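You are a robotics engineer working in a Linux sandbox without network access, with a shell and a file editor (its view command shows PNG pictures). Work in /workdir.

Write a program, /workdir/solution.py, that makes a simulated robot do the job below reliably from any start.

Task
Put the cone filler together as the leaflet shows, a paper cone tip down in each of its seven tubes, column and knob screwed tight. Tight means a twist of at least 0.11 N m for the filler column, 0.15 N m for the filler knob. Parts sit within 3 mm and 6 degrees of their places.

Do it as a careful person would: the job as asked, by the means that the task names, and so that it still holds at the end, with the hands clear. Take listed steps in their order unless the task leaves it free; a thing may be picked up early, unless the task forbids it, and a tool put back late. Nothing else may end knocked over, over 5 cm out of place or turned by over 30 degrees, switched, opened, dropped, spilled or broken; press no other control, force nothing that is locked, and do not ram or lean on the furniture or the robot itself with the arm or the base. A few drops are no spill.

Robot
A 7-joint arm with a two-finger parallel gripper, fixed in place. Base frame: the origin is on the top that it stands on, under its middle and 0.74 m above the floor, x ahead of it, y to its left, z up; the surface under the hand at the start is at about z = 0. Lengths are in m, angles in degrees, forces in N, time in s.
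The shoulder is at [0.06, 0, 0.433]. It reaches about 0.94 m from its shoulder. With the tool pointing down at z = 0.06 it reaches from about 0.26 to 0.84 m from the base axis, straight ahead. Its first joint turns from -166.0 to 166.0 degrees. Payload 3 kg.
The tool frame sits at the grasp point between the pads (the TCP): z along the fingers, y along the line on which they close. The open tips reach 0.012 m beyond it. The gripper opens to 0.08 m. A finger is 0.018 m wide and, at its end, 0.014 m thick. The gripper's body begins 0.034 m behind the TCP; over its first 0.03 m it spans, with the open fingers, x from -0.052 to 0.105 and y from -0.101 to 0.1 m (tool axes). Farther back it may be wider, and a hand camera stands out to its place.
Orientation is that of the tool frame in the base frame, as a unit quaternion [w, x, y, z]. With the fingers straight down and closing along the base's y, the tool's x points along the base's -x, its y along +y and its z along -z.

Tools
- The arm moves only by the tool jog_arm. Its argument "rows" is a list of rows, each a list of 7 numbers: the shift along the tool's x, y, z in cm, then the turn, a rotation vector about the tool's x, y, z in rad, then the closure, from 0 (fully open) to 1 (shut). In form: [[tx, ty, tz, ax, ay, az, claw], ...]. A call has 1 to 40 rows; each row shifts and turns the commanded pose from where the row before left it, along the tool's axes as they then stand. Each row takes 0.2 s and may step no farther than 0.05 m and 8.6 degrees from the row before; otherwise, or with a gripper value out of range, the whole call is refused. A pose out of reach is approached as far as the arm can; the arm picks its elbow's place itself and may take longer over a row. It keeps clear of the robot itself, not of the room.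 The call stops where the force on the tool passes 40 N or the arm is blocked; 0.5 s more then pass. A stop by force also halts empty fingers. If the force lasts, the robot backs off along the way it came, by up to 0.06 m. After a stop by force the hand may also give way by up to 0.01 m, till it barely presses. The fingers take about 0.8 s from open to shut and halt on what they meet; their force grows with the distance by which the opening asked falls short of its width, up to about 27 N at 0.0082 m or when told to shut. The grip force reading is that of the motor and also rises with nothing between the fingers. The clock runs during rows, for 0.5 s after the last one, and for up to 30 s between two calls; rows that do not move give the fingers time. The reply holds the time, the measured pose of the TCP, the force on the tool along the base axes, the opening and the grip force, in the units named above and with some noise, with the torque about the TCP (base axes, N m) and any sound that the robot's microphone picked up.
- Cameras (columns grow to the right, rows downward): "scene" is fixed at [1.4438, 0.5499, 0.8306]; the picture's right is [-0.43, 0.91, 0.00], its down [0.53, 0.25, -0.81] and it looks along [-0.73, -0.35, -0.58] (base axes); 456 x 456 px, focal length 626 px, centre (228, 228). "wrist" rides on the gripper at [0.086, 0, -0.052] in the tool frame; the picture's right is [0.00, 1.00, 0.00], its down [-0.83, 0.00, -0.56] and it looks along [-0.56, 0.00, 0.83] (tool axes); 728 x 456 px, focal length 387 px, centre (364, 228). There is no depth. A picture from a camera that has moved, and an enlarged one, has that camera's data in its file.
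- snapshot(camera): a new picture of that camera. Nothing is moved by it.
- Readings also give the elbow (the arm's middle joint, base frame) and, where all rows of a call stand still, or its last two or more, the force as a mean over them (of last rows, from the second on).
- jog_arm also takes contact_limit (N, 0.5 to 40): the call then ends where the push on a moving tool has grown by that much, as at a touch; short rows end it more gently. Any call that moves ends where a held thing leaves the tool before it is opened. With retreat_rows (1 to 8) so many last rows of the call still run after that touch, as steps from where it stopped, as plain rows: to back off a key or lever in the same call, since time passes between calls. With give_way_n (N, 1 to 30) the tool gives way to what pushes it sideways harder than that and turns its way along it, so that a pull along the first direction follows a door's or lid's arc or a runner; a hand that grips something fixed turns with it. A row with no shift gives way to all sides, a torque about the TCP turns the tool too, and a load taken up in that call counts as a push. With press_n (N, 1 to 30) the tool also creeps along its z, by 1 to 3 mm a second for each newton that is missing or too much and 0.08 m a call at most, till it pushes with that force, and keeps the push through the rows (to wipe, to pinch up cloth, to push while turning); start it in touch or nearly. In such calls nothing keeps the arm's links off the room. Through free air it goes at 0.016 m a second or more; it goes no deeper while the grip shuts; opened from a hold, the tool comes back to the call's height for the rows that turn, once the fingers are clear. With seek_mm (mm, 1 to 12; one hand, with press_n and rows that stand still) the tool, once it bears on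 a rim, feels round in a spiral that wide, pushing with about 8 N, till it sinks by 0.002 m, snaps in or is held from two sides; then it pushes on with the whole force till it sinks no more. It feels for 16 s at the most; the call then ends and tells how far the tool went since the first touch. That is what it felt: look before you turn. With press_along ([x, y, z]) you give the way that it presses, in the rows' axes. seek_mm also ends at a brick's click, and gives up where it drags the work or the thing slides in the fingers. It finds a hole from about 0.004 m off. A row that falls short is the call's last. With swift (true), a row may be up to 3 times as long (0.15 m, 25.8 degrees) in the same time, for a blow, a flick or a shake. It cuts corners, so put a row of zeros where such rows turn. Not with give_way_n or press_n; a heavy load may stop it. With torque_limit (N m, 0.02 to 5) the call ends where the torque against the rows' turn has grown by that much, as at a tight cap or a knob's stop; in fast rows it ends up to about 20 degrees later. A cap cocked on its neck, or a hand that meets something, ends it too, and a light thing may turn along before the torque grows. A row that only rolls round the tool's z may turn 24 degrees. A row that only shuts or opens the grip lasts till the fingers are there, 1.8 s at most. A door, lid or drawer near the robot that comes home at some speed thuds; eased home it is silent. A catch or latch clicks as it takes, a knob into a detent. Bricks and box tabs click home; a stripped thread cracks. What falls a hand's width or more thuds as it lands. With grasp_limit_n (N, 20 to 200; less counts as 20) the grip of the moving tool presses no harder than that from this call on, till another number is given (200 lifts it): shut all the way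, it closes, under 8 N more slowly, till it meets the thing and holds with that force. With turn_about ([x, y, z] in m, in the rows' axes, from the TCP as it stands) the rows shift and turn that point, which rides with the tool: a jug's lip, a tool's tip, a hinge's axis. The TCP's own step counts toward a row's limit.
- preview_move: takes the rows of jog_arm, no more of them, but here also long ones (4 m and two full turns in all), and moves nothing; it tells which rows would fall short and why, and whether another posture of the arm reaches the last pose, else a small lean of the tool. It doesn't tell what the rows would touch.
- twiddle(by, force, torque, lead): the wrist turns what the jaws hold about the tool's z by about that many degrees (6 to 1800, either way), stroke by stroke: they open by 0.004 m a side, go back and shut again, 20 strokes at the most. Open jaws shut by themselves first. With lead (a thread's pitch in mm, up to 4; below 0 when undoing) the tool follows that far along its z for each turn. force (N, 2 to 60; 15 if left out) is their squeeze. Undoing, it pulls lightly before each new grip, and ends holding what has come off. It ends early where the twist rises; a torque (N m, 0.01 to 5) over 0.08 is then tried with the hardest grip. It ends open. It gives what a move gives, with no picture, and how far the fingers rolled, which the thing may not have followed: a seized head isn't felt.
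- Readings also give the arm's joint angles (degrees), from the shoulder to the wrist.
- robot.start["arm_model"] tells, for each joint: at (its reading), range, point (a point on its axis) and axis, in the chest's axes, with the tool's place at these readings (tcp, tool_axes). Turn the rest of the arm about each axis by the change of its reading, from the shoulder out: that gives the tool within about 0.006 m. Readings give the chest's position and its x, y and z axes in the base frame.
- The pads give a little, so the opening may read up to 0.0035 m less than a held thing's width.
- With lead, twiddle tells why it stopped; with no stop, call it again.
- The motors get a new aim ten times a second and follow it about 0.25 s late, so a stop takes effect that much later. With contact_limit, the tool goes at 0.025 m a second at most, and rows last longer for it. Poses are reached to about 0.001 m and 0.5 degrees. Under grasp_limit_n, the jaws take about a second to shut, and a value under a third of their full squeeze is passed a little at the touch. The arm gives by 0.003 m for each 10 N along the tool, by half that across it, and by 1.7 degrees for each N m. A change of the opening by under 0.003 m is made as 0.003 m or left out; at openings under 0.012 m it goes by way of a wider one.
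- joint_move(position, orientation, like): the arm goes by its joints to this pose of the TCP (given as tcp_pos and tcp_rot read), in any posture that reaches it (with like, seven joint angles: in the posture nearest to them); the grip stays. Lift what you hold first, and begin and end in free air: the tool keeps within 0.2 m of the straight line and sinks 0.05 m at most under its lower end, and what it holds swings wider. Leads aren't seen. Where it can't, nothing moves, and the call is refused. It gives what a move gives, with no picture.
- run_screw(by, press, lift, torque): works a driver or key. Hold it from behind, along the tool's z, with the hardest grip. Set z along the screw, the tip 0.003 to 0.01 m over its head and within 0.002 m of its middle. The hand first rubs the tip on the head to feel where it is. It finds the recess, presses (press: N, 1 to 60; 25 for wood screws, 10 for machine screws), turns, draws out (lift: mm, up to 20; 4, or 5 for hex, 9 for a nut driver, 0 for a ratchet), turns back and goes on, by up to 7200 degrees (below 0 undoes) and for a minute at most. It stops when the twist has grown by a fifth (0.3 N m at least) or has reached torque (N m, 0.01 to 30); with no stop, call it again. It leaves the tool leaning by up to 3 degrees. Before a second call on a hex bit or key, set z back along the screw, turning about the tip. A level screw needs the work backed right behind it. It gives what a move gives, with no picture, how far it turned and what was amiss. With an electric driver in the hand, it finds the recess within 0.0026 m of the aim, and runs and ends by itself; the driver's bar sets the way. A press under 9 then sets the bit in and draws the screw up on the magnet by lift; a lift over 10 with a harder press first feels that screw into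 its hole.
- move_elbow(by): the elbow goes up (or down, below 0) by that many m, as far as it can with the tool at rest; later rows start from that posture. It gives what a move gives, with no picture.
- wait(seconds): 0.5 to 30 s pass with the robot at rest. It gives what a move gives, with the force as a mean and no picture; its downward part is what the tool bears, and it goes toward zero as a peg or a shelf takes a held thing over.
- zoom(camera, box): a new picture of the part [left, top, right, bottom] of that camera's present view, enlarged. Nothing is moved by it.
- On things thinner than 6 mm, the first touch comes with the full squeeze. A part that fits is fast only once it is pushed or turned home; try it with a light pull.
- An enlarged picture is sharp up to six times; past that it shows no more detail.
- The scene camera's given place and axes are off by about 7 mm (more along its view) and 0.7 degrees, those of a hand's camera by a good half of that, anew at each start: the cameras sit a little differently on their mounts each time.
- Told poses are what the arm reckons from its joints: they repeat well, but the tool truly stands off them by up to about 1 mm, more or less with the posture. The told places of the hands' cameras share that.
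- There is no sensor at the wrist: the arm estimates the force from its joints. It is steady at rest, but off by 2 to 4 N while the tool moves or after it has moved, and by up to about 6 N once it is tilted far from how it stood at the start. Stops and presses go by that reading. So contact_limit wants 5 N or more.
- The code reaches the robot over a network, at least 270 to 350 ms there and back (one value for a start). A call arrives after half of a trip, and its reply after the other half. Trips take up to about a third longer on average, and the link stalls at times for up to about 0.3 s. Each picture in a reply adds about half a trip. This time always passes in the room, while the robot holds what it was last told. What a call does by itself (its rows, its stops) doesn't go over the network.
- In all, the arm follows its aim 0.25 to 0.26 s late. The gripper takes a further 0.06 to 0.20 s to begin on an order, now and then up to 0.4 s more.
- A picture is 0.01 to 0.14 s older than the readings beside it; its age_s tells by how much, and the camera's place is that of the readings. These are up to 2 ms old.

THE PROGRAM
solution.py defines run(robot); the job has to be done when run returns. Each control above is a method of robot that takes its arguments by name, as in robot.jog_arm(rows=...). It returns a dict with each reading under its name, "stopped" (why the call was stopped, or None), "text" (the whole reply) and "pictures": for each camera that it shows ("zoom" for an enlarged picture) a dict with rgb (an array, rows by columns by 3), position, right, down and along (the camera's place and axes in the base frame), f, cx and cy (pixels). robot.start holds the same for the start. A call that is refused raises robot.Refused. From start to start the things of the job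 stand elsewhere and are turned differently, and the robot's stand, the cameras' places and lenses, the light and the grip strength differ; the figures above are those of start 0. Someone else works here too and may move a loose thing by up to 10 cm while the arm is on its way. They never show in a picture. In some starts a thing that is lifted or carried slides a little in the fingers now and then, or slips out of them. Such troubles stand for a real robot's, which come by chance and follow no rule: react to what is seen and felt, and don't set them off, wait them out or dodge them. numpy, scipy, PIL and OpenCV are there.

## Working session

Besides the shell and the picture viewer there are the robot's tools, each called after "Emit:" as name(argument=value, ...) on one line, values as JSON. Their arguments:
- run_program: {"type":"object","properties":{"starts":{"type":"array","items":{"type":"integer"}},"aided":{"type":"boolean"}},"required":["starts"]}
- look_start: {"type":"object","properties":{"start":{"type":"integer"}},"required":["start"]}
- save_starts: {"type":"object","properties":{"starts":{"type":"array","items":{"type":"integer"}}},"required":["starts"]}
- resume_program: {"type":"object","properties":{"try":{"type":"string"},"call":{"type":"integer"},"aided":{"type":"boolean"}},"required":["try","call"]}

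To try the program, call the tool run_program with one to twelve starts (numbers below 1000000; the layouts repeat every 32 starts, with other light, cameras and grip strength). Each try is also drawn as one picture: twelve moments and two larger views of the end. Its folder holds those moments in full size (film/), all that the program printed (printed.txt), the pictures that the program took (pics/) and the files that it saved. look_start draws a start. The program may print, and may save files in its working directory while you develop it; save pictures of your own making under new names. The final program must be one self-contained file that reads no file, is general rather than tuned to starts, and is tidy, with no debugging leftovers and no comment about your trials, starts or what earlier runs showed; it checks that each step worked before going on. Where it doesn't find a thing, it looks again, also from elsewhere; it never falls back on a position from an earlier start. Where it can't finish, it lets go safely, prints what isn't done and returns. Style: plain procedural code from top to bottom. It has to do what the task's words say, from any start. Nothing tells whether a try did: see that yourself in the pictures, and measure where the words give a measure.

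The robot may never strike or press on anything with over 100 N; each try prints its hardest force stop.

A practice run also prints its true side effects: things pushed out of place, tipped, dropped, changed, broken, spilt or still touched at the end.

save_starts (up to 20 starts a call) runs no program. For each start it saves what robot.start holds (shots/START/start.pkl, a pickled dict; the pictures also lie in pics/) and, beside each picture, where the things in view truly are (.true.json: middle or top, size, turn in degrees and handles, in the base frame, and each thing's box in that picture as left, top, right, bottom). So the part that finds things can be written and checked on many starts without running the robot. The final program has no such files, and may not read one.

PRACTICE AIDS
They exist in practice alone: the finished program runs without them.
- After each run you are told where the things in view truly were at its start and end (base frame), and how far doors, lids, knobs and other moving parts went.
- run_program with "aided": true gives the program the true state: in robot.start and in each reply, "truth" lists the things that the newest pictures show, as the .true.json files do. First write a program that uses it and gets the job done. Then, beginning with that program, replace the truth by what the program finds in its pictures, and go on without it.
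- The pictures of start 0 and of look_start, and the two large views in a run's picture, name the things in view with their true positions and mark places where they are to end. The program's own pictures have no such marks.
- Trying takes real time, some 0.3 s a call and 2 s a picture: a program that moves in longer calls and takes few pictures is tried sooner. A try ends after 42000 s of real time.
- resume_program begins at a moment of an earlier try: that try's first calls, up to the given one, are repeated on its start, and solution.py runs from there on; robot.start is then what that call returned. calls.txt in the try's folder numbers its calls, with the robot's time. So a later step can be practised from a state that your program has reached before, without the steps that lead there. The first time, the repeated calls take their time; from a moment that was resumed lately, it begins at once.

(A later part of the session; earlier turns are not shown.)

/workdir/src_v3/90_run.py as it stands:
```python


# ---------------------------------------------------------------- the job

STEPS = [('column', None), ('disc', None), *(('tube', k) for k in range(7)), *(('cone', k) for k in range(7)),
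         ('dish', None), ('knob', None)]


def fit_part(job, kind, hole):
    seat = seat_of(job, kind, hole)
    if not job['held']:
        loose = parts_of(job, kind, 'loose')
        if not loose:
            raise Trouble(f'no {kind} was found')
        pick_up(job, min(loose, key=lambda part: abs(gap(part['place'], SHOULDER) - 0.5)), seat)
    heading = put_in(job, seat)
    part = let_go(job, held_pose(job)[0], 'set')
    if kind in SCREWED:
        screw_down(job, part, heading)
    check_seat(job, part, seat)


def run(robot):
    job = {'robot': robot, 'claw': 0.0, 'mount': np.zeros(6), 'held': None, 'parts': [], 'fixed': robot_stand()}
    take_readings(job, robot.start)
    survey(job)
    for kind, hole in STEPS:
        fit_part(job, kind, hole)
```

```bash
cd /workdir; cat src/30_vision.py src/40_arm.py src/45_room.py
```

```text
# ---------------------------------------------------------------- pictures

def make_view(picture, eye, axes, blind=()):
    """A picture with its camera and a field that holds the direction of its edges.

    blind lists clouds of points: what lies behind them in the picture is left out.
    """
    smooth = cv2.GaussianBlur(np.sqrt(picture['rgb'].astype(np.float32) + 4), (0, 0), 0.9)
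    gx, gy = cv2.Sobel(smooth, cv2.CV_32F, 1, 0) / 8, cv2.Sobel(smooth, cv2.CV_32F, 0, 1) / 8
    xx, yy, xy = (gx * gx).sum(2), (gy * gy).sum(2), (gx * gy).sum(2)
    grain = float(np.sqrt(np.percentile(xx + yy, 40)))
    field = np.dstack([xx - yy, 2 * xy]) / (xx + yy + (0.08 + 2.5 * grain) ** 2)[..., None]
    view = {'rgb': picture['rgb'], 'smooth': smooth, 'field': field.astype(np.float32), 'grain': grain,
            'eye': eye, 'axes': axes, 'f': picture['f'], 'cx': picture['cx'], 'cy': picture['cy'],
            'blind': blind, 'clear': np.pad(np.ones(np.array(xx.shape) - 4, np.float32), 2)}
    for cloud in blind:
        cv2.fillConvexPoly(view['clear'], cv2.convexHull(np.clip(project(view, cloud), -9000, 9000).astype(np.int32)), 0)
    return view


def told_axes(picture):
    return Rotation.from_matrix(np.array([picture['right'], picture['down'], picture['along']]).T).as_matrix()


def project(view, points):
    local = (points - view['eye']) @ view['axes']
    return local[..., :2] / np.maximum(local[..., 2:], 1e-3) * view['f'] + [view['cx'] - 0.5, view['cy'] - 0.5]


def sample(image, pixels):
    pixels = np.clip(pixels, -10, 10000).astype(np.float32)
    return cv2.remap(image, pixels[..., 0], pixels[..., 1], cv2.INTER_LINEAR, borderMode=cv2.BORDER_REPLICATE)


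def inside(view, pixels):
    return sample(view['clear'], pixels).reshape(pixels.shape[:-1]) > 0.99


def trace(view, outline, places, frame):
    """Pixels and edge normals of an outline, for the part standing at each of these places."""
    axis = frame[:, 2]
    front = view['eye'] - places
    front = front - np.outer(front @ axis, axis)
    facing = np.stack([unit(front), np.cross(axis, unit(front)), np.broadcast_to(axis, front.shape)], 1)
    sine = np.minimum(abs(outline[:, 1] * outline[:, 5]) / (np.linalg.norm(front, axis=1)[:, None] + 1e-9), 0.6)
    widened = outline[:, :3] * np.stack([1 + 0 * sine, (1 - sine ** 2) ** -0.5, 1 + 0 * sine], -1)
    points = places[:, None] + widened @ facing + outline[:, 6:] @ frame.T
    pixels = project(view, points)
    tangents = unit(project(view, points + outline[:, 3:6] @ facing * 1e-4) - pixels)
    return pixels, tangents[..., ::-1] * [1, -1]


def match(views, outline, places, frame=LEVEL):
    """How well the pictures' edges agree with the outline at each place: about 0 (not) to 1."""
    places = np.atleast_2d(places)
    total, weight = np.zeros(len(places)), np.zeros(len(places))
    for view in views:
        for first in range(0, len(places), 4000):
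            batch = slice(first, first + 4000)
            pixels, n = trace(view, outline, places[batch], frame)
            field, seen = sample(view['field'], pixels), inside(view, pixels)
            agree = field[..., 0] * (n[..., 0] ** 2 - n[..., 1] ** 2) + field[..., 1] * 2 * n[..., 0] * n[..., 1]
            total[batch] += (agree * seen).mean(1)
            weight[batch] += seen.mean(1)
    return total / np.maximum(weight, 0.6 * len(views))


def grid(middle, reach, step):
    ticks = np.arange(-round(reach / step), round(reach / step) + 1) * step
    x, y = np.meshgrid(ticks, ticks, indexing='ij')
    return np.stack([x, y, 0 * x], -1) + middle


def search(views, outline, places, frame=LEVEL):
    """The best of these places, with the best turn of a ring of holes: score, place, frame."""
    places, in_hole = places.reshape(-1, 3), outline[:, 6:].any(1)
    best = (-1.0, places[0], frame)
    if in_hole.any():
        places = places[np.argsort(-match(views, outline[~in_hole], places, frame))[:60]]
    for angle in np.arange(0, PITCH, PITCH / 17) if in_hole.any() else [0]:
        scores = match(views, outline, places, frame @ spin(angle))
        if scores.max() > best[0]:
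            best = (scores.max(), places[scores.argmax()], frame @ spin(angle))
    return best


def nearest_edges(view, pixels, normals, reach):
    """For each pixel, the strongest edge nearby along its normal, and whether there is one."""
    steps = np.arange(-reach - 1, reach + 1.01, 0.5)
    profile = sample(view['smooth'], pixels[:, None] + normals[:, None] * steps[:, None])
    slope, steps = np.linalg.norm(profile[:, 2:] - profile[:, :-2], axis=2), steps[1:-1]
    slope = ndimage.gaussian_filter1d(slope, 1.0, axis=1, mode='nearest')
    middle = slope[:, 1:-1]
    peak = (middle >= slope[:, :-2]) & (middle > slope[:, 2:]) & (middle > 0.05 + 1.5 * view['grain'])
    merit = np.where(peak, np.sqrt(middle) * np.exp(-(steps[1:-1] / reach) ** 2), 0)
    rows, k = np.arange(len(pixels)), merit.argmax(1) + 1
    a, b, c = slope[rows, k - 1], slope[rows, k], slope[rows, k + 1]
    shift = steps[k] + np.clip(0.25 * (a - c) / np.minimum(a - 2 * b + c, -1e-6), -0.25, 0.25)
    return pixels + normals * shift[:, None], (merit.max(1) > 0) & inside(view, pixels)


def fit_edges(scene, guess, spread, reaches=(4, 2.5, 1.5, 1.5)):
    """Adjusts numbers until the outlines that scene(numbers) lists lie on the pictures' edges.

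    scene gives (view, outline, place, frame) entries; spread is how far off each guess may be.
    Returns the numbers and the share of the outlines' points that found their edge.
    """
    guess, spread = np.array(guess, float), np.array(spread, float)

    def traces(scaled):
        return [(view, *(part[0] for part in trace(view, outline, place[None], frame)))
                for view, outline, place, frame in scene(guess + scaled * spread)]

    def misses(scaled):
        return np.concatenate([((pixels - edge) * normals).sum(1)[found] for (_, pixels, _), (normals, edge, found)
                               in zip(traces(scaled), targets)])

    def tempered(scaled):
        miss = misses(scaled) * 3 / reach
        return np.r_[np.sign(miss) * np.sqrt(np.log1p(miss ** 2)) * reach / 3, scaled * 0.5]

    scaled = np.zeros(len(guess))
    for reach in reaches:
        targets = [(normals, *nearest_edges(view, pixels, normals, reach)) for view, pixels, normals in traces(scaled)]
        scaled = least_squares(tempered, scaled, max_nfev=12).x
    shown = sum(inside(view, pixels).sum() for view, pixels, _ in traces(scaled))
    return guess + scaled * spread, (abs(misses(scaled)) < 1.0).sum() / max(shown, 1)


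def refine(views, outline, place, frame=LEVEL, height_spread=3e-4):
    """A part's place and its turn about the upright, from a near guess: share of edges found, place, frame."""
    numbers, share = fit_edges(lambda v: [(view, outline, v[:3], spin(v[3]) @ frame) for view in views],
                               [*place, 0], [0.003, 0.003, height_spread, 3])
    return share, numbers[:3], spin(numbers[3]) @ frame


def shrink(view, place, grain):
    """The view reduced so that a pixel spans about this length at the place."""
    scale = np.linalg.norm(place - view['eye']) / view['f'] / grain
    if scale > 0.85:
        return view
    rgb = cv2.resize(view['rgb'], None, fx=scale, fy=scale, interpolation=cv2.INTER_AREA)
    lens = {name: view[name] * scale for name in ('f', 'cx', 'cy')}
    return make_view({'rgb': rgb, **lens}, view['eye'], view['axes'], view['blind'])


def locate(views, outline, guess, reach, height_spread=3e-4):
    """Finds an upright part within reach of a guess: score, place, frame."""
    grain = 0.001 if abs(outline[:, :2]).max() > 0.03 else 0.0005
    coarse = [shrink(view, guess + UP * outline[:, 2].max(), grain) for view in views]
    _, place, frame = search(coarse, outline, grid(guess, reach, 1.5 * grain))
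    _, place, frame = refine(coarse, outline, place, frame, height_spread)
    _, place, frame = refine(views, outline, place, frame, height_spread)
    return match(coarse, outline, place, frame)[0], place, frame


# ---------------------------------------------------------------- the arm
# A stance is [x, y, z, heading, lean]: the hand camera faces the heading, and a lean turns the
# hand about the jaws' line so that the camera rises.

SHOULDER = np.array([0.06, 0.0, 0.433])
UPPER_ARM, ELBOW, FOREARM, WRIST, HAND = 0.316, 0.0825, 0.384, 0.088, 0.207
JOINT_RANGE = np.array([[-164, 164], [-99, 99], [-164, 164], [6, 174], [-164, 164], [-33, 179], [-209, 119]])
CAMERA_PLACE = np.array([0.086, 0.0, -0.052])
CAMERA_AXES = turn([0, np.radians(-34.25), 0]) @ spin(90)


def tip(degrees):
    return turn([0, np.radians(degrees), 0])


def tool_axes(stance):
    return spin(stance[3]) @ tip(180 + stance[4])


def stance_of(place, axes):
    return np.array([*place, bearing(axes[:, 1]) - 90, np.degrees(np.arctan2(axes[2, 0], -axes[2, 2]))])


def forward(q):
    """The tool's place and axes at these joint angles."""
    upper = spin(q[0]) @ tip(q[1]) @ spin(q[2])
    fore = upper @ tip(q[3])
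    hand = fore @ spin(q[4]) @ tip(q[5])
    place = SHOULDER + upper @ [ELBOW, 0, UPPER_ARM] + fore @ [-ELBOW, 0, FOREARM] + hand @ [-WRIST, 0, HAND]
    return place, hand @ spin(q[6])


def postures(stance):
    """The joint angles that reach a stance, and how awkward each set of them is."""
    def dot(a, b):
        return (a * b).sum(-1)

    def angle(axis, a, b):
        return np.arctan2(dot(axis, np.cross(a, b)), dot(a, b))

    x, y, z = tool_axes(stance).T
    q7, bend, side = (a.ravel() for a in np.meshgrid(np.radians(np.arange(-204, 115, 3)), [-1, 1], [-1, 1]))
    offset = np.outer(np.sin(q7), y) - np.outer(np.cos(q7), x)
    wrist = stance[:3] - HAND * z - WRIST * offset - SHOULDER
    first, second = np.hypot(UPPER_ARM, ELBOW), np.hypot(FOREARM, ELBOW)
    with np.errstate(invalid='ignore'):
        q4 = np.arccos((dot(wrist, wrist) - first ** 2 - second ** 2) / (2 * first * second))
        q4 += np.arctan2(ELBOW, UPPER_ARM) + np.arctan2(ELBOW, FOREARM)
        along = UPPER_ARM * np.cos(q4) + ELBOW * np.sin(q4) + FOREARM
        q6 = np.arctan2(dot(wrist, offset), wrist @ z) + bend * np.arccos(along / np.hypot(wrist @ z, dot(wrist, offset)))
        fore = np.outer(np.cos(q6), z) + np.sin(q6)[:, None] * offset
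        hinge = unit(np.cross(wrist, fore))
        upper = np.cos(q4)[:, None] * fore - np.sin(q4)[:, None] * np.cross(hinge, fore)
        q1 = np.arctan2(side * upper[:, 1], side * upper[:, 0])
        q3 = angle(upper, np.c_[-np.sin(q1), np.cos(q1), 0 * q1], hinge)
        q5 = angle(fore, hinge, np.cross(offset, z))
        q = np.degrees(np.c_[q1, side * np.arccos(upper[:, 2]), q3, q4, q5, q6, q7])
    room = np.minimum(q - JOINT_RANGE[:, 0], JOINT_RANGE[:, 1] - q)
    fine = (room > 1.5).all(1) & (gap(wrist, 0) > 0.15) & (upper[:, 2] > 0.02)
    strain = ((hinge[:, 2] / 0.5) ** 2 + (q[:, 2] / 90) ** 2 + (q[:, 4] / 55) ** 2 + np.exp(-room / 4).sum(1) * 3
              + np.exp((34 - q[:, 3]) / 6) + np.exp((q[:, 3] - 167) / 2.5) + np.exp((0.17 - gap(wrist, 0)) / 0.015))
    return q[fine], strain[fine]


def least_strain(stance):
    return postures(stance)[1].min(initial=np.inf)


def route(stances, start=None):
    """The smoothest run of postures through stances: its cost, and the joint angles."""
    layers = [postures(stance) for stance in stances]
    if start is not None:
        layers[0] = (np.array([start], float), np.zeros(1))
    if not all(len(q) for q, _ in layers):
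        return np.inf, None
    cost, links = layers[0][1], []
    for (before, _), (after, strain) in zip(layers, layers[1:]):
        total = cost + (((after[:, None] - before) / 20) ** 2).sum(2)
        links.append(total.argmin(1))
        cost = total.min(1) + (strain + (after[:, 2] / 45) ** 2) * (3 if after is layers[-1][0] else 0.3)
    chosen = [cost.argmin()]
    for link in links[::-1]:
        chosen.append(link[chosen[-1]])
    return cost.min(), np.array([q[k] for (q, _), k in zip(layers, chosen[::-1])])


def between(a, b):
    count = max(1, int(np.ceil(max(np.linalg.norm((b - a)[:3]) / 0.04, abs(b - a)[3:].max() / 15))))
    return list(np.linspace(a, b, count + 1)[1:])


def way_up(stance, height):
    """Stances that lead straight up, and toward easier reach only where the arm needs it."""
    path = [np.array(stance, float)]
    while path[-1][2] < height - 0.005:
        step = path[-1].copy()
        step[2] = min(height, step[2] + 0.03)
        outward = flat(step[:3] - SHOULDER)
        allowed = max(4, least_strain(path[-1]) - 0.5)
        for _ in range(8):
            if least_strain(step) <= allowed:
                break
            step[:3] += 0.01 * unit(outward) * np.sign(0.5 - np.linalg.norm(outward))
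        path.append(step)
    return path


# ---------------------------------------------------------------- room for the hand

# Radius and height of the cylinders that make up each part, and of the holder round a slim one.
BULK = {'base': [(0.075, BASE_TOP)], 'disc': [(0.062, 0.004), (0.015, 0.022)],
        'dish': [(0.0645, 0.02), (0.015, 0.026)], 'knob': [(0.016, 0.025)],
        'column': [(0.012, 0.04), (0.007, 0.093), (0.004, 0.13)], 'tube': [(0.0095, 0.105)], 'cone': [(0.006, 0.109)]}
HOLDER = (0.04, 0.028)
SLIM, SCREWED = ('column', 'tube', 'cone'), ('column', 'knob')
# Boxes in the tool's frame, as least and most x, y (mirrored) and z.
HAND_BOXES = np.array([[[-0.024, 0, -0.05], [0.024, 0.102, -0.034]], [[-0.033, 0, -0.11], [0.033, 0.102, -0.045]],
                       [[-0.053, 0, -0.11], [0, 0.024, -0.034]], [[0, 0, -0.11], [0.11, 0.065, -0.036]],
                       [[-0.06, 0, -0.26], [0.06, 0.06, -0.1]]])
FINGER_BOXES = np.array([[[-0.009, 0, -0.004], [0.009, 0.015, 0.012]], [[-0.0105, 0, -0.034], [0.0105, 0.026, -0.004]]])


def pillar(place, radius, top):
    """Points on an upright cylinder that reaches from the table to a height."""
    rings = [(z, radius) for z in np.arange(top, 0, -0.012)] + [(top, r) for r in np.arange(radius - 0.012, 0, -0.012)]
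    return np.vstack([circle(z, r, max(8, int(r * 700)))[:, :3] for z, r in rings]) + flat(place)


def robot_stand():
    x, y, z = np.meshgrid(np.arange(-0.2, 0.151, 0.014), np.arange(-0.14, 0.21, 0.014), [0.02, 0.06, 0.1])
    return np.vstack([np.c_[x.ravel(), y.ravel(), z.ravel()], pillar(SHOULDER, 0.075, 0.5)])


def is_lying(part):
    return part['frame'][2, 2] < 0.5


def footprint(part):
    """The upright cylinders that take in a part: middle, radius and top of each."""
    bulk = BULK[part['kind']]
    if is_lying(part):
        return [(part['place'] + part['frame'][:, 2] * along, bulk[0][0], 2 * bulk[0][0])
                for along in np.arange(0.005, bulk[-1][1], 0.01)]
    return [(part['place'], radius, part['place'][2] + height) for radius, height in bulk]


def holder(part):
    """The cylinder that takes in the rack round a part, if it stands in one."""
    return [(part['place'], *HOLDER)] if part['kind'] in SLIM and part['state'] == 'loose' else []


def obstacles(job, but=()):
    """Points on all that stands about, but for some parts."""
    cylinders = [cylinder for part in job['parts'] for cylinder in holder(part)]
    for part in job['parts']:
        if part['state'] != 'held' and not any(part is other for other in but):
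            cylinders += footprint(part)
    return np.vstack([job['fixed'], *(pillar(*cylinder) for cylinder in cylinders)])


def around(points, place):
    return points[gap(points, place) < 0.3]


def box_gap(points, boxes):
    beyond = np.maximum(boxes[:, None, 0] - points, points - boxes[:, None, 1])
    return (np.linalg.norm(np.maximum(beyond, 0), axis=2) + np.minimum(beyond.max(2), 0)).min(initial=1.0)


def hand_room(place, axes, opening, points):
    """How far the hand's body, and how far the fingers, are from the points and the table."""
    local = (points - place) @ axes
    local[:, 1] = abs(local[:, 1])
    lowest = place[2] + (HAND_BOXES * axes[2]).min(1).sum(1).min()
    return min(box_gap(local, HAND_BOXES), lowest), box_gap(local, FINGER_BOXES + [0, opening / 2, 0])


def crowding(stance, opening, points):
    """A cost that soars as the hand, the fingers or the wrist come near the points or the table."""
    q, strain = postures(stance)
    if not len(q):
        return np.inf
    axes, roll = tool_axes(stance), np.radians(q[strain.argmin(), 6])
    wrist = stance[:3] + axes @ [WRIST * np.cos(roll), -WRIST * np.sin(roll), -HAND]
    hand, fingers = hand_room(stance[:3], axes, opening, points)
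    hand = min(hand, wrist[2] - 0.075, np.linalg.norm(points - wrist, axis=1).min(initial=1.0) - 0.075)
    return strain.min() + sum(3 * np.exp(-room / 0.012) + 30 * np.exp(-room / 0.002) for room in (hand, fingers))


def leeway(job, place, axes, points):
    """How far the hand at a pose, with what it holds, is from the points."""
    points = points[np.linalg.norm(points - place, axis=1) < 0.25]
    room = min(hand_room(place, axes, job['reply']['gripper_width'], points))
    if job['held']:
        foot, frame = held_pose(job, (place, axes))
        local, bulk = (points - foot) @ frame, BULK[job['held']['kind']]
        beyond = np.maximum([gap(local, 0) - bulk[0][0], np.maximum(-local[:, 2], local[:, 2] - bulk[-1][1])], 0)
        room = min(room, np.hypot(*beyond).min(initial=1.0))
    return room


def held_pose(job, tool=None):
    """Place and frame of the part in the hand."""
    place, axes = tool or (job['place'], job['axes'])
    return place + axes @ job['held']['offset'], axes @ job['held']['turn']
```

```bash
cd /workdir; cat src/50_motion.py src/60_survey.py
```

```text
# ---------------------------------------------------------------- moving
# The job's state is one dict: the robot, its last readings, its aim, and all that was found.

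CRUISE_HEIGHT = 0.185


def take_readings(job, reply, aim=None):
    """Notes a reply. The aim is kept where the arm got there, else it is where the arm is."""
    w, x, y, z = reply['tcp_rot']
    job['reply'] = reply
    job['place'], job['axes'] = np.array(reply['tcp_pos'], float), Rotation.from_quat([x, y, z, w]).as_matrix()
    arrived = (aim is not None and not reply['stopped'] and np.linalg.norm(aim[0] - job['place']) < 0.003
               and Rotation.from_matrix(aim[1].T @ job['axes']).magnitude() < 0.03)
    job['aim'] = aim if arrived else (job['place'], job['axes'])
    if job['held'] and ('left the tool' in str(reply['stopped']) or reply['gripper_width'] < 0.002):
        lose(job, job['held'], 'slipped out of the fingers')
    return arrived


def lose(job, part, how):
    """Strikes a part off the list and reports what became of it."""
    job['held'], job['parts'] = None, [other for other in job['parts'] if other is not part]
    raise Trouble(f"the {part['kind']} {how}")


def move(job, place, axes=None, step=0.03, **options):
    """Goes straight to a pose; tells whether it got there."""
    start, start_axes = job['aim']
    axes = start_axes if axes is None else axes
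    twist = Rotation.from_matrix(start_axes.T @ axes).as_rotvec()
    count = int(np.clip(np.ceil(max(np.linalg.norm(place - start) / step, np.linalg.norm(twist) / 0.13)), 1, 40))
    rows = [[*((start_axes @ turn(twist * k / count)).T @ (place - start) * 100 / count), *(twist / count), job['claw']]
            for k in range(count)]
    return take_readings(job, job['robot'].jog_arm(rows=np.array(rows).tolist(), **options), (np.array(place), axes))


def rise(job, height):
    return move(job, job['aim'][0] + UP * height, step=0.015)


def set_jaws(job, opening, **options):
    """Drives the jaws to an opening; returns the one that they reached."""
    job['claw'] = float(np.clip(1 - opening / 0.08, 0, 1))
    take_readings(job, job['robot'].jog_arm(rows=[[0] * 6 + [job['claw']]], **options), job['aim'])
    return job['reply']['gripper_width']


def way_to(job, goal, height, points):
    """Stances and joint angles up to a height (or higher, to clear the points), across, and down to the goal."""
    start, best = stance_of(*job['aim']), (np.inf, None, None)
    near = start[3] + wrap(goal[3] - start[3])
    for extra in (0, 0.05, 0.1, 0.16):
        if best[0] < extra * 200:
            break
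        up = way_up(start, height + extra)
        for heading in (near, near - np.copysign(360, near - start[3])):
            down = way_up([*goal[:3], heading, goal[4]], height + extra)[::-1]
            middle = (up[-1] + down[0]) / 2
            outward = flat(middle[:3] - SHOULDER)
            middle[:3] += unit(outward) * max(0, 0.42 - np.linalg.norm(outward))
            for across in (between(up[-1], down[0]), between(up[-1], middle) + between(middle, down[0])):
                path = up + across + down[1:]
                cost, q = route(path, job['reply']['joint angles'])
                cost += extra * 200
                if cost < best[0]:
                    rooms = np.array([leeway(job, s[:3], tool_axes(s), points) for s in path])
                    cost += (100 * np.exp(-np.maximum(rooms[1:-1], -0.01) / 0.006)).sum()
                if cost < best[0]:
                    best = (cost, path, q)
    log('way', round(best[0], 1), best[1] and round(max(s[2] for s in best[1]), 3), best[1] and mm(min(leeway(job, s[:3], tool_axes(s), points) for s in best[1])))
    return best[1:]


def follow(job, path, joints, points):
    """Runs along a route by joint moves, each as long as stays close to it or well clear of the points."""
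    def is_safe(a, b):
        for k in range(a + 1, b):
            place, axes = forward(joints[a] + (k - a) / (b - a) * (joints[b] - joints[a]))
            end = place + 0.1 * axes[:, 2]
            line = np.array([s[:3] + 0.1 * tool_axes(s)[:, 2] for s in np.linspace(path[k - 1], path[k + 1], 9)])
            astray = np.linalg.norm(line - end, axis=1).min()
            if astray > 0.006 and (astray > 0.08 or end[2] < line[:, 2].min() - 0.015 or place[2] < CRUISE_HEIGHT - 0.02
                                   or leeway(job, place, axes, points) < 0.02):
                return False
        return True

    at, farthest = 0, len(path) - 1
    while at < len(path) - 1:
        to = next(k for k in range(farthest, at, -1) if is_safe(at, k))
        place, axes = path[to][:3], tool_axes(path[to])
        try:
            reply = job['robot'].joint_move(position=place.tolist(), like=joints[to].tolist(),
                                            orientation=np.roll(Rotation.from_matrix(axes).as_quat(), 1).tolist())
            arrived = take_readings(job, reply, (place, axes))
        except job['robot'].Refused:
            if to > at + 1:
                farthest = (at + to) // 2
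                continue
            arrived = move(job, place, axes)
        if not arrived or abs(joints[to] - job['reply']['joint angles']).max() > 40:
            return arrived and to == len(path) - 1
        at, farthest = to, len(path) - 1
    return True


def travel(job, goal, height=None):
    """Goes to a stance by way of a height, with a new plan if the arm leaves the first; tells whether it got there."""
    if height is None:
        height = CRUISE_HEIGHT + (np.linalg.norm(job['held']['offset']) if job['held'] else 0.015)
    points = obstacles(job)
    for _ in range(2 if least_strain(goal) < np.inf else 0):
        path, joints = way_to(job, goal, height, points)
        if path is None or follow(job, path, joints, points):
            return path is not None
    return False


def camera_pose(place, axes, mount):
    """Where the hand camera is; mount is its shift and turn from the told seat."""
    return place + axes @ (CAMERA_PLACE + mount[:3]), axes @ turn(mount[3:]) @ CAMERA_AXES


def facing(target, heading, lean, distance):
    """The stance in which the hand camera has the target in its middle."""
    axes = tool_axes([0, 0, 0, heading, lean])
    return np.array([*(target - axes @ (CAMERA_AXES[:, 2] * distance + CAMERA_PLACE)), heading, lean])


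def look(job, at=None, enlarge=1.0):
    """A hand camera view, enlarged about a point if one is given. It is blind behind the fingers."""
    if at is None:
        picture = job['robot'].snapshot(camera='wrist')['pictures']['wrist']
    else:
        lens = job['robot'].start['pictures']['wrist']
        half = np.array([lens['cx'], lens['cy']])
        eye, axes = camera_pose(job['place'], job['axes'], job['mount'])
        middle = project({**lens, 'eye': eye, 'axes': axes}, at)
        middle = np.clip(middle, half / enlarge, 2 * half - half / enlarge)
        box = np.r_[middle - half / enlarge, middle + half / enlarge]
        picture = job['robot'].zoom(camera='wrist', box=box.tolist())['pictures']['zoom']
    place, axes = job['place'], told_axes(picture) @ CAMERA_AXES.T
    corners = np.array([corner for box in FINGER_BOXES for corner in itertools.product(*box.T)])
    corners[:, 1] += job['reply']['gripper_width'] / 2 + 0.001
    fingers = [place + (corners * [1, side, 1]) @ axes.T for side in (-1, 1)]
    return {**make_view(picture, *camera_pose(place, axes, job['mount']), fingers), 'tool': (place, axes)}


def past_held(job, view):
    """The view, also blind behind the part in the hand."""
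    if not job['held']:
        return view
    foot, frame = held_pose(job, view['tool'])
    bulk = BULK[job['held']['kind']]
    hull = np.vstack([circle(z, radius + 0.001, 24)[:, :3] for radius, top in bulk for z in (0, top)])
    return {**view, **make_view(view, view['eye'], view['axes'], view['blind'] + [foot + hull @ frame.T])}


# ---------------------------------------------------------------- finding things

# For each part: the colour that gives it away, at which height and over which radius, the share
# of that patch which must show it, and the height at which the part's foot starts out.
LOOKS = {'base': ('yellow', 0.022, 0.07, 0.5, 0.0), 'disc': ('black', 0.004, 0.06, 0.35, 0.0),
         'dish': ('green', 0.015, 0.06, 0.5, 0.0), 'knob': ('black', 0.02, 0.012, 0.5, 0.0),
         'column': ('yellow', 0.015, 0.028, 0.3, 0.01), 'tube': ('yellow', 0.022, 0.02, 0.2, 0.006),
         'cone': ('yellow', 0.022, 0.02, 0.2, 0.006)}
ON_BARE_TABLE, ON_A_RACK = ('table', 0.0, 0.02, 0.3, 0.0), ('yellow', 0.026, 0.02, 0.2, 0.026)


def remount(view, mount):
    eye, axes = camera_pose(*view['tool'], mount)
    return {**view, 'eye': eye, 'axes': axes}


def solve_mount(views, base):
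    """The hand camera's true seat, from views of the base taken all round the tool's axis."""
    def misses(numbers):
        mount = numbers[:6] * spread
        seen = [remount(view, mount) for view, _ in sights]
        return np.concatenate([(view['eye'] + view['axes'] @ local - [*numbers[6:], 0]) / local[2] * [500, 500, 300]
                               for view, (_, local) in zip(seen, sights)] + [numbers[:6]])

    spread, mount = np.array([0.003] * 3 + [0.006] * 3), np.zeros(6)
    for reach in (0.02, 0.004):
        sights = []
        for view in (remount(view, mount) for view in views):
            score, place, _ = locate([view], OUTLINE['base'], base, reach, 0.005)
            if score > 0.55:
                sights.append((view, (place - view['eye']) @ view['axes']))
        if len(sights) < 6:
            return None
        fit = least_squares(misses, [0] * 6 + [*base[:2]], loss='soft_l1', f_scale=2)
        mount, base = fit.x[:6] * spread, np.array([*fit.x[6:], 0])
        if abs(fit.fun).max() > 12:
            return None
    return mount, base


def colour_mask(view, colour):
    """Where the picture shows the table, yellow (as the base and wood are), green or black."""
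    r, g, b = np.moveaxis(cv2.GaussianBlur(view['rgb'], (0, 0), 1).astype(np.float32) + 4, -1, 0)
    light = np.percentile(view['rgb'].max(2), 70)
    table = (r > 1.12 * g) & (r - g > 1.15 * (g - b)) & (r > 0.25 * light)
    masks = {'table': table, 'green': g > 1.15 * r,
             'yellow': (b < 0.68 * g) & (g > 0.58 * r) & (g < 1.05 * r) & ~table,
             'black': (np.maximum(np.maximum(r, g), b) < 0.5 * light) & (r < 1.25 * g)}
    return masks[colour].astype(np.float32)


def colour_share(views, colour, cells):
    """For each cell, the share of the views in which it shows this colour."""
    total, count = 0, 1e-6
    for view in views:
        pixels = project(view, cells)
        seen = inside(view, pixels)
        total, count = total + sample(colour_mask(view, colour), pixels) * seen, count + seen
    return total / count


def round_patch(radius, step):
    patch = (gap(grid(0, radius, step), 0) <= radius).astype(np.float32)
    return patch / patch.sum()


def spot(views, kind, middle, reach, count=1, looks=None):
    """The likeliest places of such parts, upright, about a middle: a list of score, place, frame."""
    colour, height, radius, least, foot = looks or LOOKS[kind]
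    outline, cells = OUTLINE[kind], grid(flat(middle), reach, 0.004)
    share = cv2.filter2D(colour_share(views, colour, cells + UP * height), -1, round_patch(radius, 0.004))
    if foot:
        share *= cv2.filter2D(colour_share(views, 'table', cells), -1, round_patch(0.016, 0.004)) < 0.35
    places = (cells[share > least][:, None] + grid(UP * foot, 0.0013, 0.0013).reshape(-1, 3)).reshape(-1, 3)
    coarse = [shrink(view, middle, 0.001) for view in views]
    scores, found = match(coarse, outline[~outline[:, 6:].any(1)][::2], places), []
    while len(found) < count + 3 and len(places):
        best = places[scores.argmax()]
        found.append(search(coarse, outline, grid(best, 0.002, 0.0007)))
        apart = gap(places, best) > 0.022
        places, scores = places[apart], scores[apart]
    if kind == 'cone':
        found = [entry for entry in found if search(views, OUTLINE['tube'], grid(entry[1], 0.003, 0.001))[0] < entry[0] - 0.1]
    return sorted(found, key=lambda entry: -entry[0])


def lying_pose(kind, middle, heading):
    """Place and frame of a part that lies on the table with its top toward a heading."""
    heights, radii = PROFILE[kind]
    frame = spin(heading) @ tip(90 - REST_SLOPE[kind])
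    return flat(middle - frame[:, 2] * heights[-1] / 2) - UP * radii[0] * frame[2, 0], frame


def middle_of(part):
    return part['place'] + part['frame'][:, 2] * BULK[part['kind']][-1][1] / 2


def hidden_patch(kind, heading, ray, step):
    """What a lying part hides of the level plane at half its height, seen along a ray, on a grid about its middle."""
    heights, radii = PROFILE[kind]
    size, (place, frame) = round(0.08 / step), lying_pose(kind, np.zeros(3), heading)
    rings = [place - UP * max(radii) + circle(z, r, 24)[:, :3] @ frame.T for z, r in zip(heights, radii)]
    patch = np.zeros((8 * size + 4, 8 * size + 4), np.uint8)
    for points in map(np.vstack, zip(rings, rings[1:])):
        pixels = (points - np.outer(points[:, 2] / ray[2], ray))[:, 1::-1] / step * 4 + 4 * size + 2
        cv2.fillConvexPoly(patch, cv2.convexHull(pixels.astype(np.int32)), 255)
    return cv2.resize(patch, None, fx=0.25, fy=0.25, interpolation=cv2.INTER_AREA) / 255


def spot_lying(views, kind, middle, reach, step, headings, count=1):
    """Where such parts lie, by their shape with bare table on both sides: a list of score, place, frame.

    The foot of a tube or a cone is its darker end.
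    """
    cells = grid(flat(middle) + UP * max(PROFILE[kind][1]), reach + 0.08, step)
    bare = colour_share(views, 'table', cells).astype(np.float32)
    merit, turned = np.full(bare.shape, -1.0), np.zeros(bare.shape)
    for heading in headings:
        on = np.mean([hidden_patch(kind, heading, view['eye'] - middle, step) for view in views], 0)
        beside = cv2.dilate(on, (round_patch(0.004, step) > 0).astype(np.uint8)) - on
        sides = [beside * (grid(0, 0.08, step) @ spin(heading)[:, 1] * side > 0) for side in (-1, 1)]
        left, right = (cv2.filter2D(bare, -1, side / side.sum() - on / on.sum()) for side in sides)
        score = (np.minimum(left, right) + (left + right) / 2) / 2
        turned[score > merit], merit = heading, np.maximum(merit, score)
    merit[gap(cells, middle) > reach], found = -1, []
    for _ in range(count):
        k = np.unravel_index(merit.argmax(), merit.shape)
        poses = [lying_pose(kind, cells[k], turned[k] + flip) for flip in ((0,) if kind in SCREWED else (0, 180))]
        feet = [flat(place + np.outer([0.004, 0.006, 0.008], frame[:, 2])) + UP * 1.8 * PROFILE[kind][1][0] for place, frame in poses]
        shades = [sum(sample(view['smooth'], project(view, foot)[None]).sum() for view in views) for foot in feet]
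        found.append((merit[k], *poses[np.argmin(shades)]))
        merit[gap(cells, cells[k]) < 0.035] = -1
    return found


def pin_down(views, part, reach):
    """Finds a part within reach of where it was: score, place, frame."""
    if is_lying(part):
        headings = bearing(part['frame'][:, 2]) + np.linspace(-1, 1, 41) * (10 if part['kind'] in SLIM else 40)
        return spot_lying(views, part['kind'], middle_of(part), reach, 0.0007, headings)[0]
    return locate(views, OUTLINE[part['kind']], part['place'], reach, 2e-5)
```

```bash
cd /workdir; cat src/70_work.py; cat src/90_run.py
```

```text
def map_table(views, middle, parts):
    """Points on whatever else covers the table, and the roomiest bare spots on it.

    Wood is as high as the racks; all else is taken to rise from its edge as steeply as the leaflet.
    """
    cells = grid(flat(middle), 0.6, 0.01)
    bare = ndimage.binary_opening(colour_share(views, 'table', cells) > 0.1, np.ones((3, 3)))
    if not bare.any():
        raise Trouble('the table was not made out')
    corners = cv2.convexHull(np.argwhere(bare)[:, ::-1].astype(np.int32))
    covered = (cv2.fillConvexPoly(np.zeros(bare.shape, np.uint8), corners, 1) > 0) & ~bare
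    room = ndimage.distance_transform_edt(bare) * 0.01
    for place, radius, _ in (cylinder for part in parts if part['state'] != 'held' for cylinder in footprint(part) + holder(part)):
        covered &= gap(cells, place) > radius + 0.015
        room = np.minimum(room, gap(cells, place) - radius)
    heights = np.minimum(ndimage.distance_transform_edt(ndimage.binary_opening(covered, np.ones((3, 3)))) * 0.02, 0.26)
    heights = np.where(colour_share(views, 'yellow', cells + UP * HOLDER[1]) > 0.6, np.minimum(heights, HOLDER[1]), heights)
    merit, spots = np.minimum(room, 0.09) - np.maximum(abs(gap(cells, SHOULDER) - 0.5) - 0.14, 0) - gap(cells, middle) / 20, []
    for _ in range(6):
        spots.append(cells[np.unravel_index(merit.argmax(), merit.shape)])
        merit[gap(cells, spots[-1]) < 0.04] = -1
    return (cells + heights[..., None] * UP)[heights > 0], spots


# ---------------------------------------------------------------- looking the table over
# A part is 'loose' where it was laid out, a 'stray' anywhere else, 'held', or 'set' in the filler.

STEPS = [('column', None), ('disc', None), *(('tube', k) for k in range(7)), *(('cone', k) for k in range(7)),
         ('dish', None), ('knob', None)]
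COUNT = {'disc': 1, 'dish': 1, 'tube': 7, 'cone': 7, 'knob': 1, 'column': 1}
# Height of each part's foot in the finished filler, and of the mouth that it has to find.
SEAT = {'base': 0.0, 'column': BASE_TOP, 'disc': 0.062, 'tube': 0.01, 'cone': 0.0145, 'dish': 0.116, 'knob': 0.142}
MOUTH = {'column': 0.034, 'disc': 0.152, 'tube': 0.066, 'cone': 0.115, 'dish': 0.152, 'knob': 0.152}
# The least score of a part from afar, from close by, and in the filler.
LIKELY = {'disc': 0.6, 'dish': 0.55, 'tube': 0.42, 'cone': 0.42, 'knob': 0.7, 'column': 0.35}
SURE = {'disc': 0.5, 'dish': 0.5, 'tube': 0.45, 'cone': 0.55, 'knob': 0.7, 'column': 0.45}
IN_PLACE = {'disc': 0.6, 'dish': 0.55, 'tube': 0.5, 'cone': 0.77, 'knob': 0.6, 'column': 0.42}


def least_score(part):
    return (0.38 if part['kind'] in SLIM else 0.6) if is_lying(part) else SURE[part['kind']]


def parts_of(job, kind, state):
    return [part for part in job['parts'] if part['kind'] == kind and part['state'] == state]


def missing(job, kind):
    return COUNT[kind] - sum(part['kind'] == kind for part in job['parts'])


def part_in(job, kind, hole=None):
    return next((part for part in parts_of(job, kind, 'set') if part['hole'] == hole), None)


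def is_set(job, kind, hole=None):
    return part_in(job, kind, hole) is not None


def seat_of(job, kind, hole):
    base = job['base']
    return base['place'] + UP * SEAT[kind] + (0 if hole is None else base['frame'] @ HOLES[hole])


def lifted(outline, height):
    return outline + np.r_[0, 0, height, np.zeros(6)]


def overviews(job, middle):
    """Views from high above that cover the table about a middle; other ones after each setback."""
    out, swing, views = unit(flat(middle - SHOULDER)), (0, 25, -25)[job['setbacks'] % 3], []
    for ahead, aside, heading, lean in ((0.2, 0.08, 0, 15), (0.02, -0.08, 0, 28), (0.02, 0.1, 180, 34), (-0.12, -0.05, 180, 18)):
        target = flat(middle) + ahead * out + aside * np.cross(UP, out)
        if any(travel(job, facing(target, bearing(out) + heading + angle, lean, 0.58), 0.33) for angle in (swing, 0)):
            views.append(past_held(job, look(job)))
    if not views:
        raise Trouble('the table could not be looked over')
    return views


def closer_views(job, target, distance, enlarge=1.0, count=2):
    """Views of a target from well apart, as far as the arm can take them."""
    points, radial, views, taken = obstacles(job), bearing(target - SHOULDER), [], []
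    stances = [facing(target, radial + heading, lean, distance) for heading in range(-180, 180, 20) for lean in (10, 20, 35)]
    costs = [crowding(s, 0.08, around(points, s[:3])) + s[4] / 6 for s in stances]
    for stance in (stances[k] for k in np.argsort(costs) if costs[k] < 25):
        if len(views) < count and all(abs(wrap(stance[3] - other)) > 50 for other in taken) and travel(job, stance):
            views.append(past_held(job, look(job, target, enlarge)))
            taken.append(stance[3])
    return views


def calibrate(job, base):
    """Circles over the base to learn how the hand camera sits; returns the views."""
    views, radial = [], bearing(base - SHOULDER)
    for height, enlarge, headings in ((0.125, 1.0, (180, 90, 0, -90)), (0.23, 1.7, (-90, 0, 90, 180))):
        for heading in headings:
            if travel(job, np.array([*base[:2], height, radial + heading, 0]), height if views else 0.28):
                views.append(look(job, base + UP * BASE_TOP, enlarge))
    solved = solve_mount(views, base)
    if solved is None:
        raise Trouble('the hand camera could not be calibrated')
    job['mount'] = solved[0]
    return [remount(view, job['mount']) for view in views]


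def find_base(job, views):
    """Finds the bare base and calibrates the hand camera on it; returns the close views."""
    found = sorted((entry for view in views for entry in spot([view], 'base', SHOULDER, 0.75)), key=lambda entry: -entry[0])
    if not found or found[0][0] < 0.5:
        raise Trouble('the base was not found')
    close = calibrate(job, found[0][1])
    _, place, frame = locate(close, OUTLINE['base'], found[0][1], 0.025)
    job['base'] = {'kind': 'base', 'place': place, 'frame': frame, 'state': 'set', 'hole': None}
    job['parts'] = [job['base']]
    return close


def follow_filler(job, views, guess):
    """Finds the filler near a guess and, if it has moved, moves its parts along."""
    base = job['base']
    outlines = [OUTLINE['base']] + [lifted(OUTLINE['disc'], SEAT['disc'])] * is_set(job, 'disc')
    if is_set(job, 'dish'):
        outlines = [OUTLINE['base'][:40], lifted(OUTLINE['dish'], SEAT['dish'])]
    elif len(parts_of(job, 'tube', 'set')) > 3:
        outlines = [outline[:40] for outline in outlines] + [holes(MOUTH['cone'], 0.0097, 12)]
    score, place, frame = locate(views, np.vstack(outlines), guess, 0.012)
    angle = wrap(bearing(frame[:, 0]) - bearing(base['frame'][:, 0]), PITCH)
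    log('filler', round(score, 2), mm(place - base['place']), round(angle, 1))
    if score < 0.25:
        raise Trouble('the filler was not found')
    if gap(place, base['place']) > 0.0015 or abs(angle) > 1.5:
        base.update(place=flat(place) + UP * base['place'][2], frame=spin(angle) @ base['frame'])
        for part in (part for part in job['parts'] if part['state'] == 'set'):
            part['place'] = seat_of(job, part['kind'], part['hole'])


def review_filler(job, guess):
    """Looks what is in the filler: the tubes and cones until they are covered, and the part that is due."""
    views = closer_views(job, flat(guess) + UP * 0.08, 0.3, 1.5, 3)
    if len(views) < 2:
        raise Trouble('the filler could not be looked at')
    follow_filler(job, views, guess)
    if not job['covered']:
        job['parts'] = [part for part in job['parts'] if part['state'] != 'set' or part['hole'] is None]
    for k, (kind, hole) in enumerate(STEPS):
        due = (is_set(job, 'tube', hole) if kind == 'cone' else is_set(job, 'disc') if kind == 'tube'
               else all(is_set(job, *step) for step in STEPS[:k]))
        if due and not is_set(job, kind, hole) and missing(job, kind):
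            seat, coarse = seat_of(job, kind, hole), [shrink(view, guess + UP * 0.12, 0.0005) for view in views]
            if kind == 'cone':
                seat = flat(part_in(job, 'tube', hole)['place']) + UP * seat[2]
            places = np.array([grid(seat + UP * height, 0.0035, 0.0005) for height in np.arange(-0.012, 0.045, 0.001)])
            score, place, frame = search(coarse, OUTLINE[kind][:28 if kind == 'cone' else None], places)
            log('review', kind, hole, round(score, 2), mm(place - seat))
            if score > IN_PLACE[kind] and place[2] > seat[2] - 0.005:
                seated = place[2] < seat[2] + 0.005 or kind in SCREWED
                job['parts'].append({'kind': kind, 'place': place, 'frame': frame, 'hole': hole,
                                     'state': 'set' if seated else 'stray'})


def is_apart(job, place, margin):
    return all(gap(place, middle) > radius + margin for part in job['parts'] if part['state'] != 'held'
               for middle, radius, _ in footprint(part))


def note_loose(job, views, kind, middle, reach, least):
    """Lists anew those parts of a kind that stand about loose."""
    job['parts'] = [part for part in job['parts'] if part['kind'] != kind or part['state'] != 'loose']
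    count = missing(job, kind)
    if count:
        found = spot(views, kind, middle, reach, count + (10 if kind == 'cone' else 3))
        found = [entry for entry in found if is_apart(job, entry[1], 0.02)]
        log(kind, [round(float(e[0]), 2) for e in found], [mm(e[1]) for e in found[:count]])
        job['parts'] += [{'kind': kind, 'place': place, 'frame': frame, 'state': 'loose'}
                         for score, place, frame in found[:count] if score > least]


def check_stray(job, guess):
    """Lists a part that a closer look finds near a guess. Seen from above, a standing knob is much like a lying one."""
    close = closer_views(job, middle_of(guess), 0.28, 1.3)
    if not close:
        return
    upright = {**guess, 'place': flat(middle_of(guess)), 'frame': LEVEL}
    for part in (upright, guess) if is_lying(guess) else (guess,):
        score, part['place'], part['frame'] = pin_down(close, part, 0.02)
        log('stray', part['kind'], round(float(score), 2), mm(middle_of(part)), is_lying(part) and round(bearing(part['frame'][:, 2])))
        if score > least_score(part) and is_apart(job, middle_of(part), 0):
            job['parts'].append(part)
            return


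def note_strays(job, views, kind):
    """Looks for small parts that lie on the bare table, or stand on it or on a rack."""
    middle = job['base']['place']
    found = [entry for looks in (ON_BARE_TABLE, ON_A_RACK) for entry in spot(views, kind, middle, 0.5, 10, looks)
             if is_apart(job, entry[1], 0.003)]
    found += spot_lying(views, kind, middle, 0.5, 0.002, np.arange(0, 360, 4), 5)
    for score, place, frame in sorted(found, key=lambda entry: -entry[0])[:5]:
        guess = {'kind': kind, 'place': place, 'frame': frame, 'state': 'stray'}
        known = any(gap(middle_of(guess), middle_of(other)) < 0.008 + 0.02 * is_lying(guess)
                    for other in job['parts'] if other['state'] == 'stray')
        if missing(job, kind) and score > 0.33 and not known:
            check_stray(job, guess)


def rack_of(job, kind):
    """A list with the middle of those parts of a kind that stand together, if any do."""
    places = np.array([part['place'] for part in parts_of(job, kind, 'loose')])
    return [places[gap(places, places[0]) < 0.14].mean(0)] if len(places) else []


def take_stock(job, views, more):
    """Lists the parts on the table and the clutter, with a closer look at the racks."""
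    def chart():
        clutter, job['spots'] = map_table([*views, *more], job['base']['place'], job['parts'])
        job['fixed'] = np.vstack([clutter, robot_stand()])

    for kind in COUNT:
        note_loose(job, views, kind, job['base']['place'], 0.5, LIKELY[kind])
    chart()
    for kind, known in job['racks'].items():
        for rack in known + rack_of(job, kind) if missing(job, kind) or rack_of(job, kind) else []:
            close = closer_views(job, rack + UP * 0.07, 0.33)
            if close:
                note_loose(job, close, kind, rack, 0.2, LIKELY[kind] + 0.1)
            if rack_of(job, kind):
                job['racks'][kind] = rack_of(job, kind)
                break
    for kind in PROFILE:
        if missing(job, kind):
            note_strays(job, views, kind)
    chart()


def survey(job):
    """Finds the filler, what is in it, and all else."""
    picture = job['robot'].snapshot(camera='scene')['pictures']['scene']
    scene = make_view(picture, np.array(picture['position'], float), told_axes(picture))
    if job['base']:
        views, close = overviews(job, job['base']['place']), []
        coarse = [shrink(view, job['base']['place'], 0.002) for view in views]
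        job['parts'] = [part for part in job['parts'] if part['state'] in ('set', 'held')]
        review_filler(job, search(coarse, OUTLINE['base'][:40], grid(job['base']['place'], 0.14, 0.002))[1])
    else:
        found = spot([scene], 'base', SHOULDER, 0.75)
        views = overviews(job, found[0][1] if found else job['place'])
        close = find_base(job, views)
        views = [remount(view, job['mount']) for view in views]
    take_stock(job, views, [*close, scene])


# ---------------------------------------------------------------- the job

# Setbacks in a row, with no step gained, after which the job is given up.
PATIENCE = 6


def fit_part(job, kind, hole):
    seat = seat_of(job, kind, hole)
    if job['held'] and job['held']['kind'] != kind:
        set_down(job)
    if not job['held']:
        fetch(job, kind, seat)
    job['tight'].discard(kind)
    heading = put_in(job, seat)
    part = let_go(job, 'set', RELEASE[kind][1])
    part['hole'] = hole
    if kind in SCREWED:
        screw_down(job, part, heading)
    check_seat(job, part, seat)


def retighten(job, part):
    """Goes back to a column or knob that is on its thread but not tight."""
    kind, seat = part['kind'], seat_of(job, part['kind'], None)
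    set_jaws(job, RELEASE[kind][1])
    for _, stance in seat_stances(job, part, seat, part['place'] + UP * GRIP[kind][0], 0)[:4]:
        if travel(job, raised(stance, 0.06)):
            screw_down(job, part, stance[3])
            check_seat(job, part, seat)
            return
    raise Trouble(f'the {kind} is out of reach')


def assemble(job):
    """Does, in order, those steps that are still open. Tubes and cones are looked over before the dish hides them."""
    for k, (kind, hole) in enumerate(STEPS):
        if kind == 'dish' and not job['covered']:
            review_filler(job, job['base']['place'])
            job['covered'] = all(is_set(job, *step) for step in STEPS[:k])
            if not job['covered']:
                raise Trouble('a tube or a cone is missing from the filler')
        if not is_set(job, kind, hole):
            fit_part(job, kind, hole)
        elif kind in SCREWED and kind not in job['tight']:
            retighten(job, part_in(job, kind))


def recover(job):
    """Readies the hand to look round. A part stays in it, unless it is large or was in it at the last setback too."""
    held = job['held']
    if not held:
        set_jaws(job, max(0.024, job['reply']['gripper_width']))
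    elif held['kind'] in ('disc', 'dish') or held is job['kept']:
        set_down(job)
    job['kept'] = job['held']


def withdraw(job):
    """Lets go of what is still in the hand, as low as it can, and takes the hand clear."""
    if job['held']:
        with contextlib.suppress(Trouble):
            set_down(job)
    if job['held']:
        job['held'] = None
        move(job, flat(job['aim'][0]) + UP * 0.02, step=0.01, contact_limit=6)
    set_jaws(job, max(0.03, job['reply']['gripper_width']))
    for stance in way_up(stance_of(*job['aim']), 0.3)[1:]:
        move(job, stance[:3])


def open_steps(job):
    return [kind if hole is None else f'{kind} {hole + 1}' for kind, hole in STEPS
            if not is_set(job, kind, hole) or (kind in SCREWED and kind not in job['tight'])]


def run(robot):
    job = {'robot': robot, 'claw': 0.0, 'mount': np.zeros(6), 'fixed': robot_stand(), 'spots': [], 'base': None,
           'parts': [], 'racks': {'tube': [], 'cone': []}, 'held': None, 'kept': None, 'tight': set(),
           'covered': False, 'setbacks': 0, 'stalled': 0}
    take_readings(job, robot.start)
    fewest = len(STEPS)
    while open_steps(job) and job['stalled'] < PATIENCE:
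        try:
            recover(job)
            survey(job)
            assemble(job)
        except (Trouble, robot.Refused) as trouble:
            print(f'Setback: {trouble}')
            job['setbacks'] += 1
        job['stalled'] = 1 if len(open_steps(job)) < fewest else job['stalled'] + 1
        fewest = min(fewest, len(open_steps(job)))
    withdraw(job)
    print('Not done: ' + ', '.join(open_steps(job)) if open_steps(job) else 'The cone filler is put together.')
```

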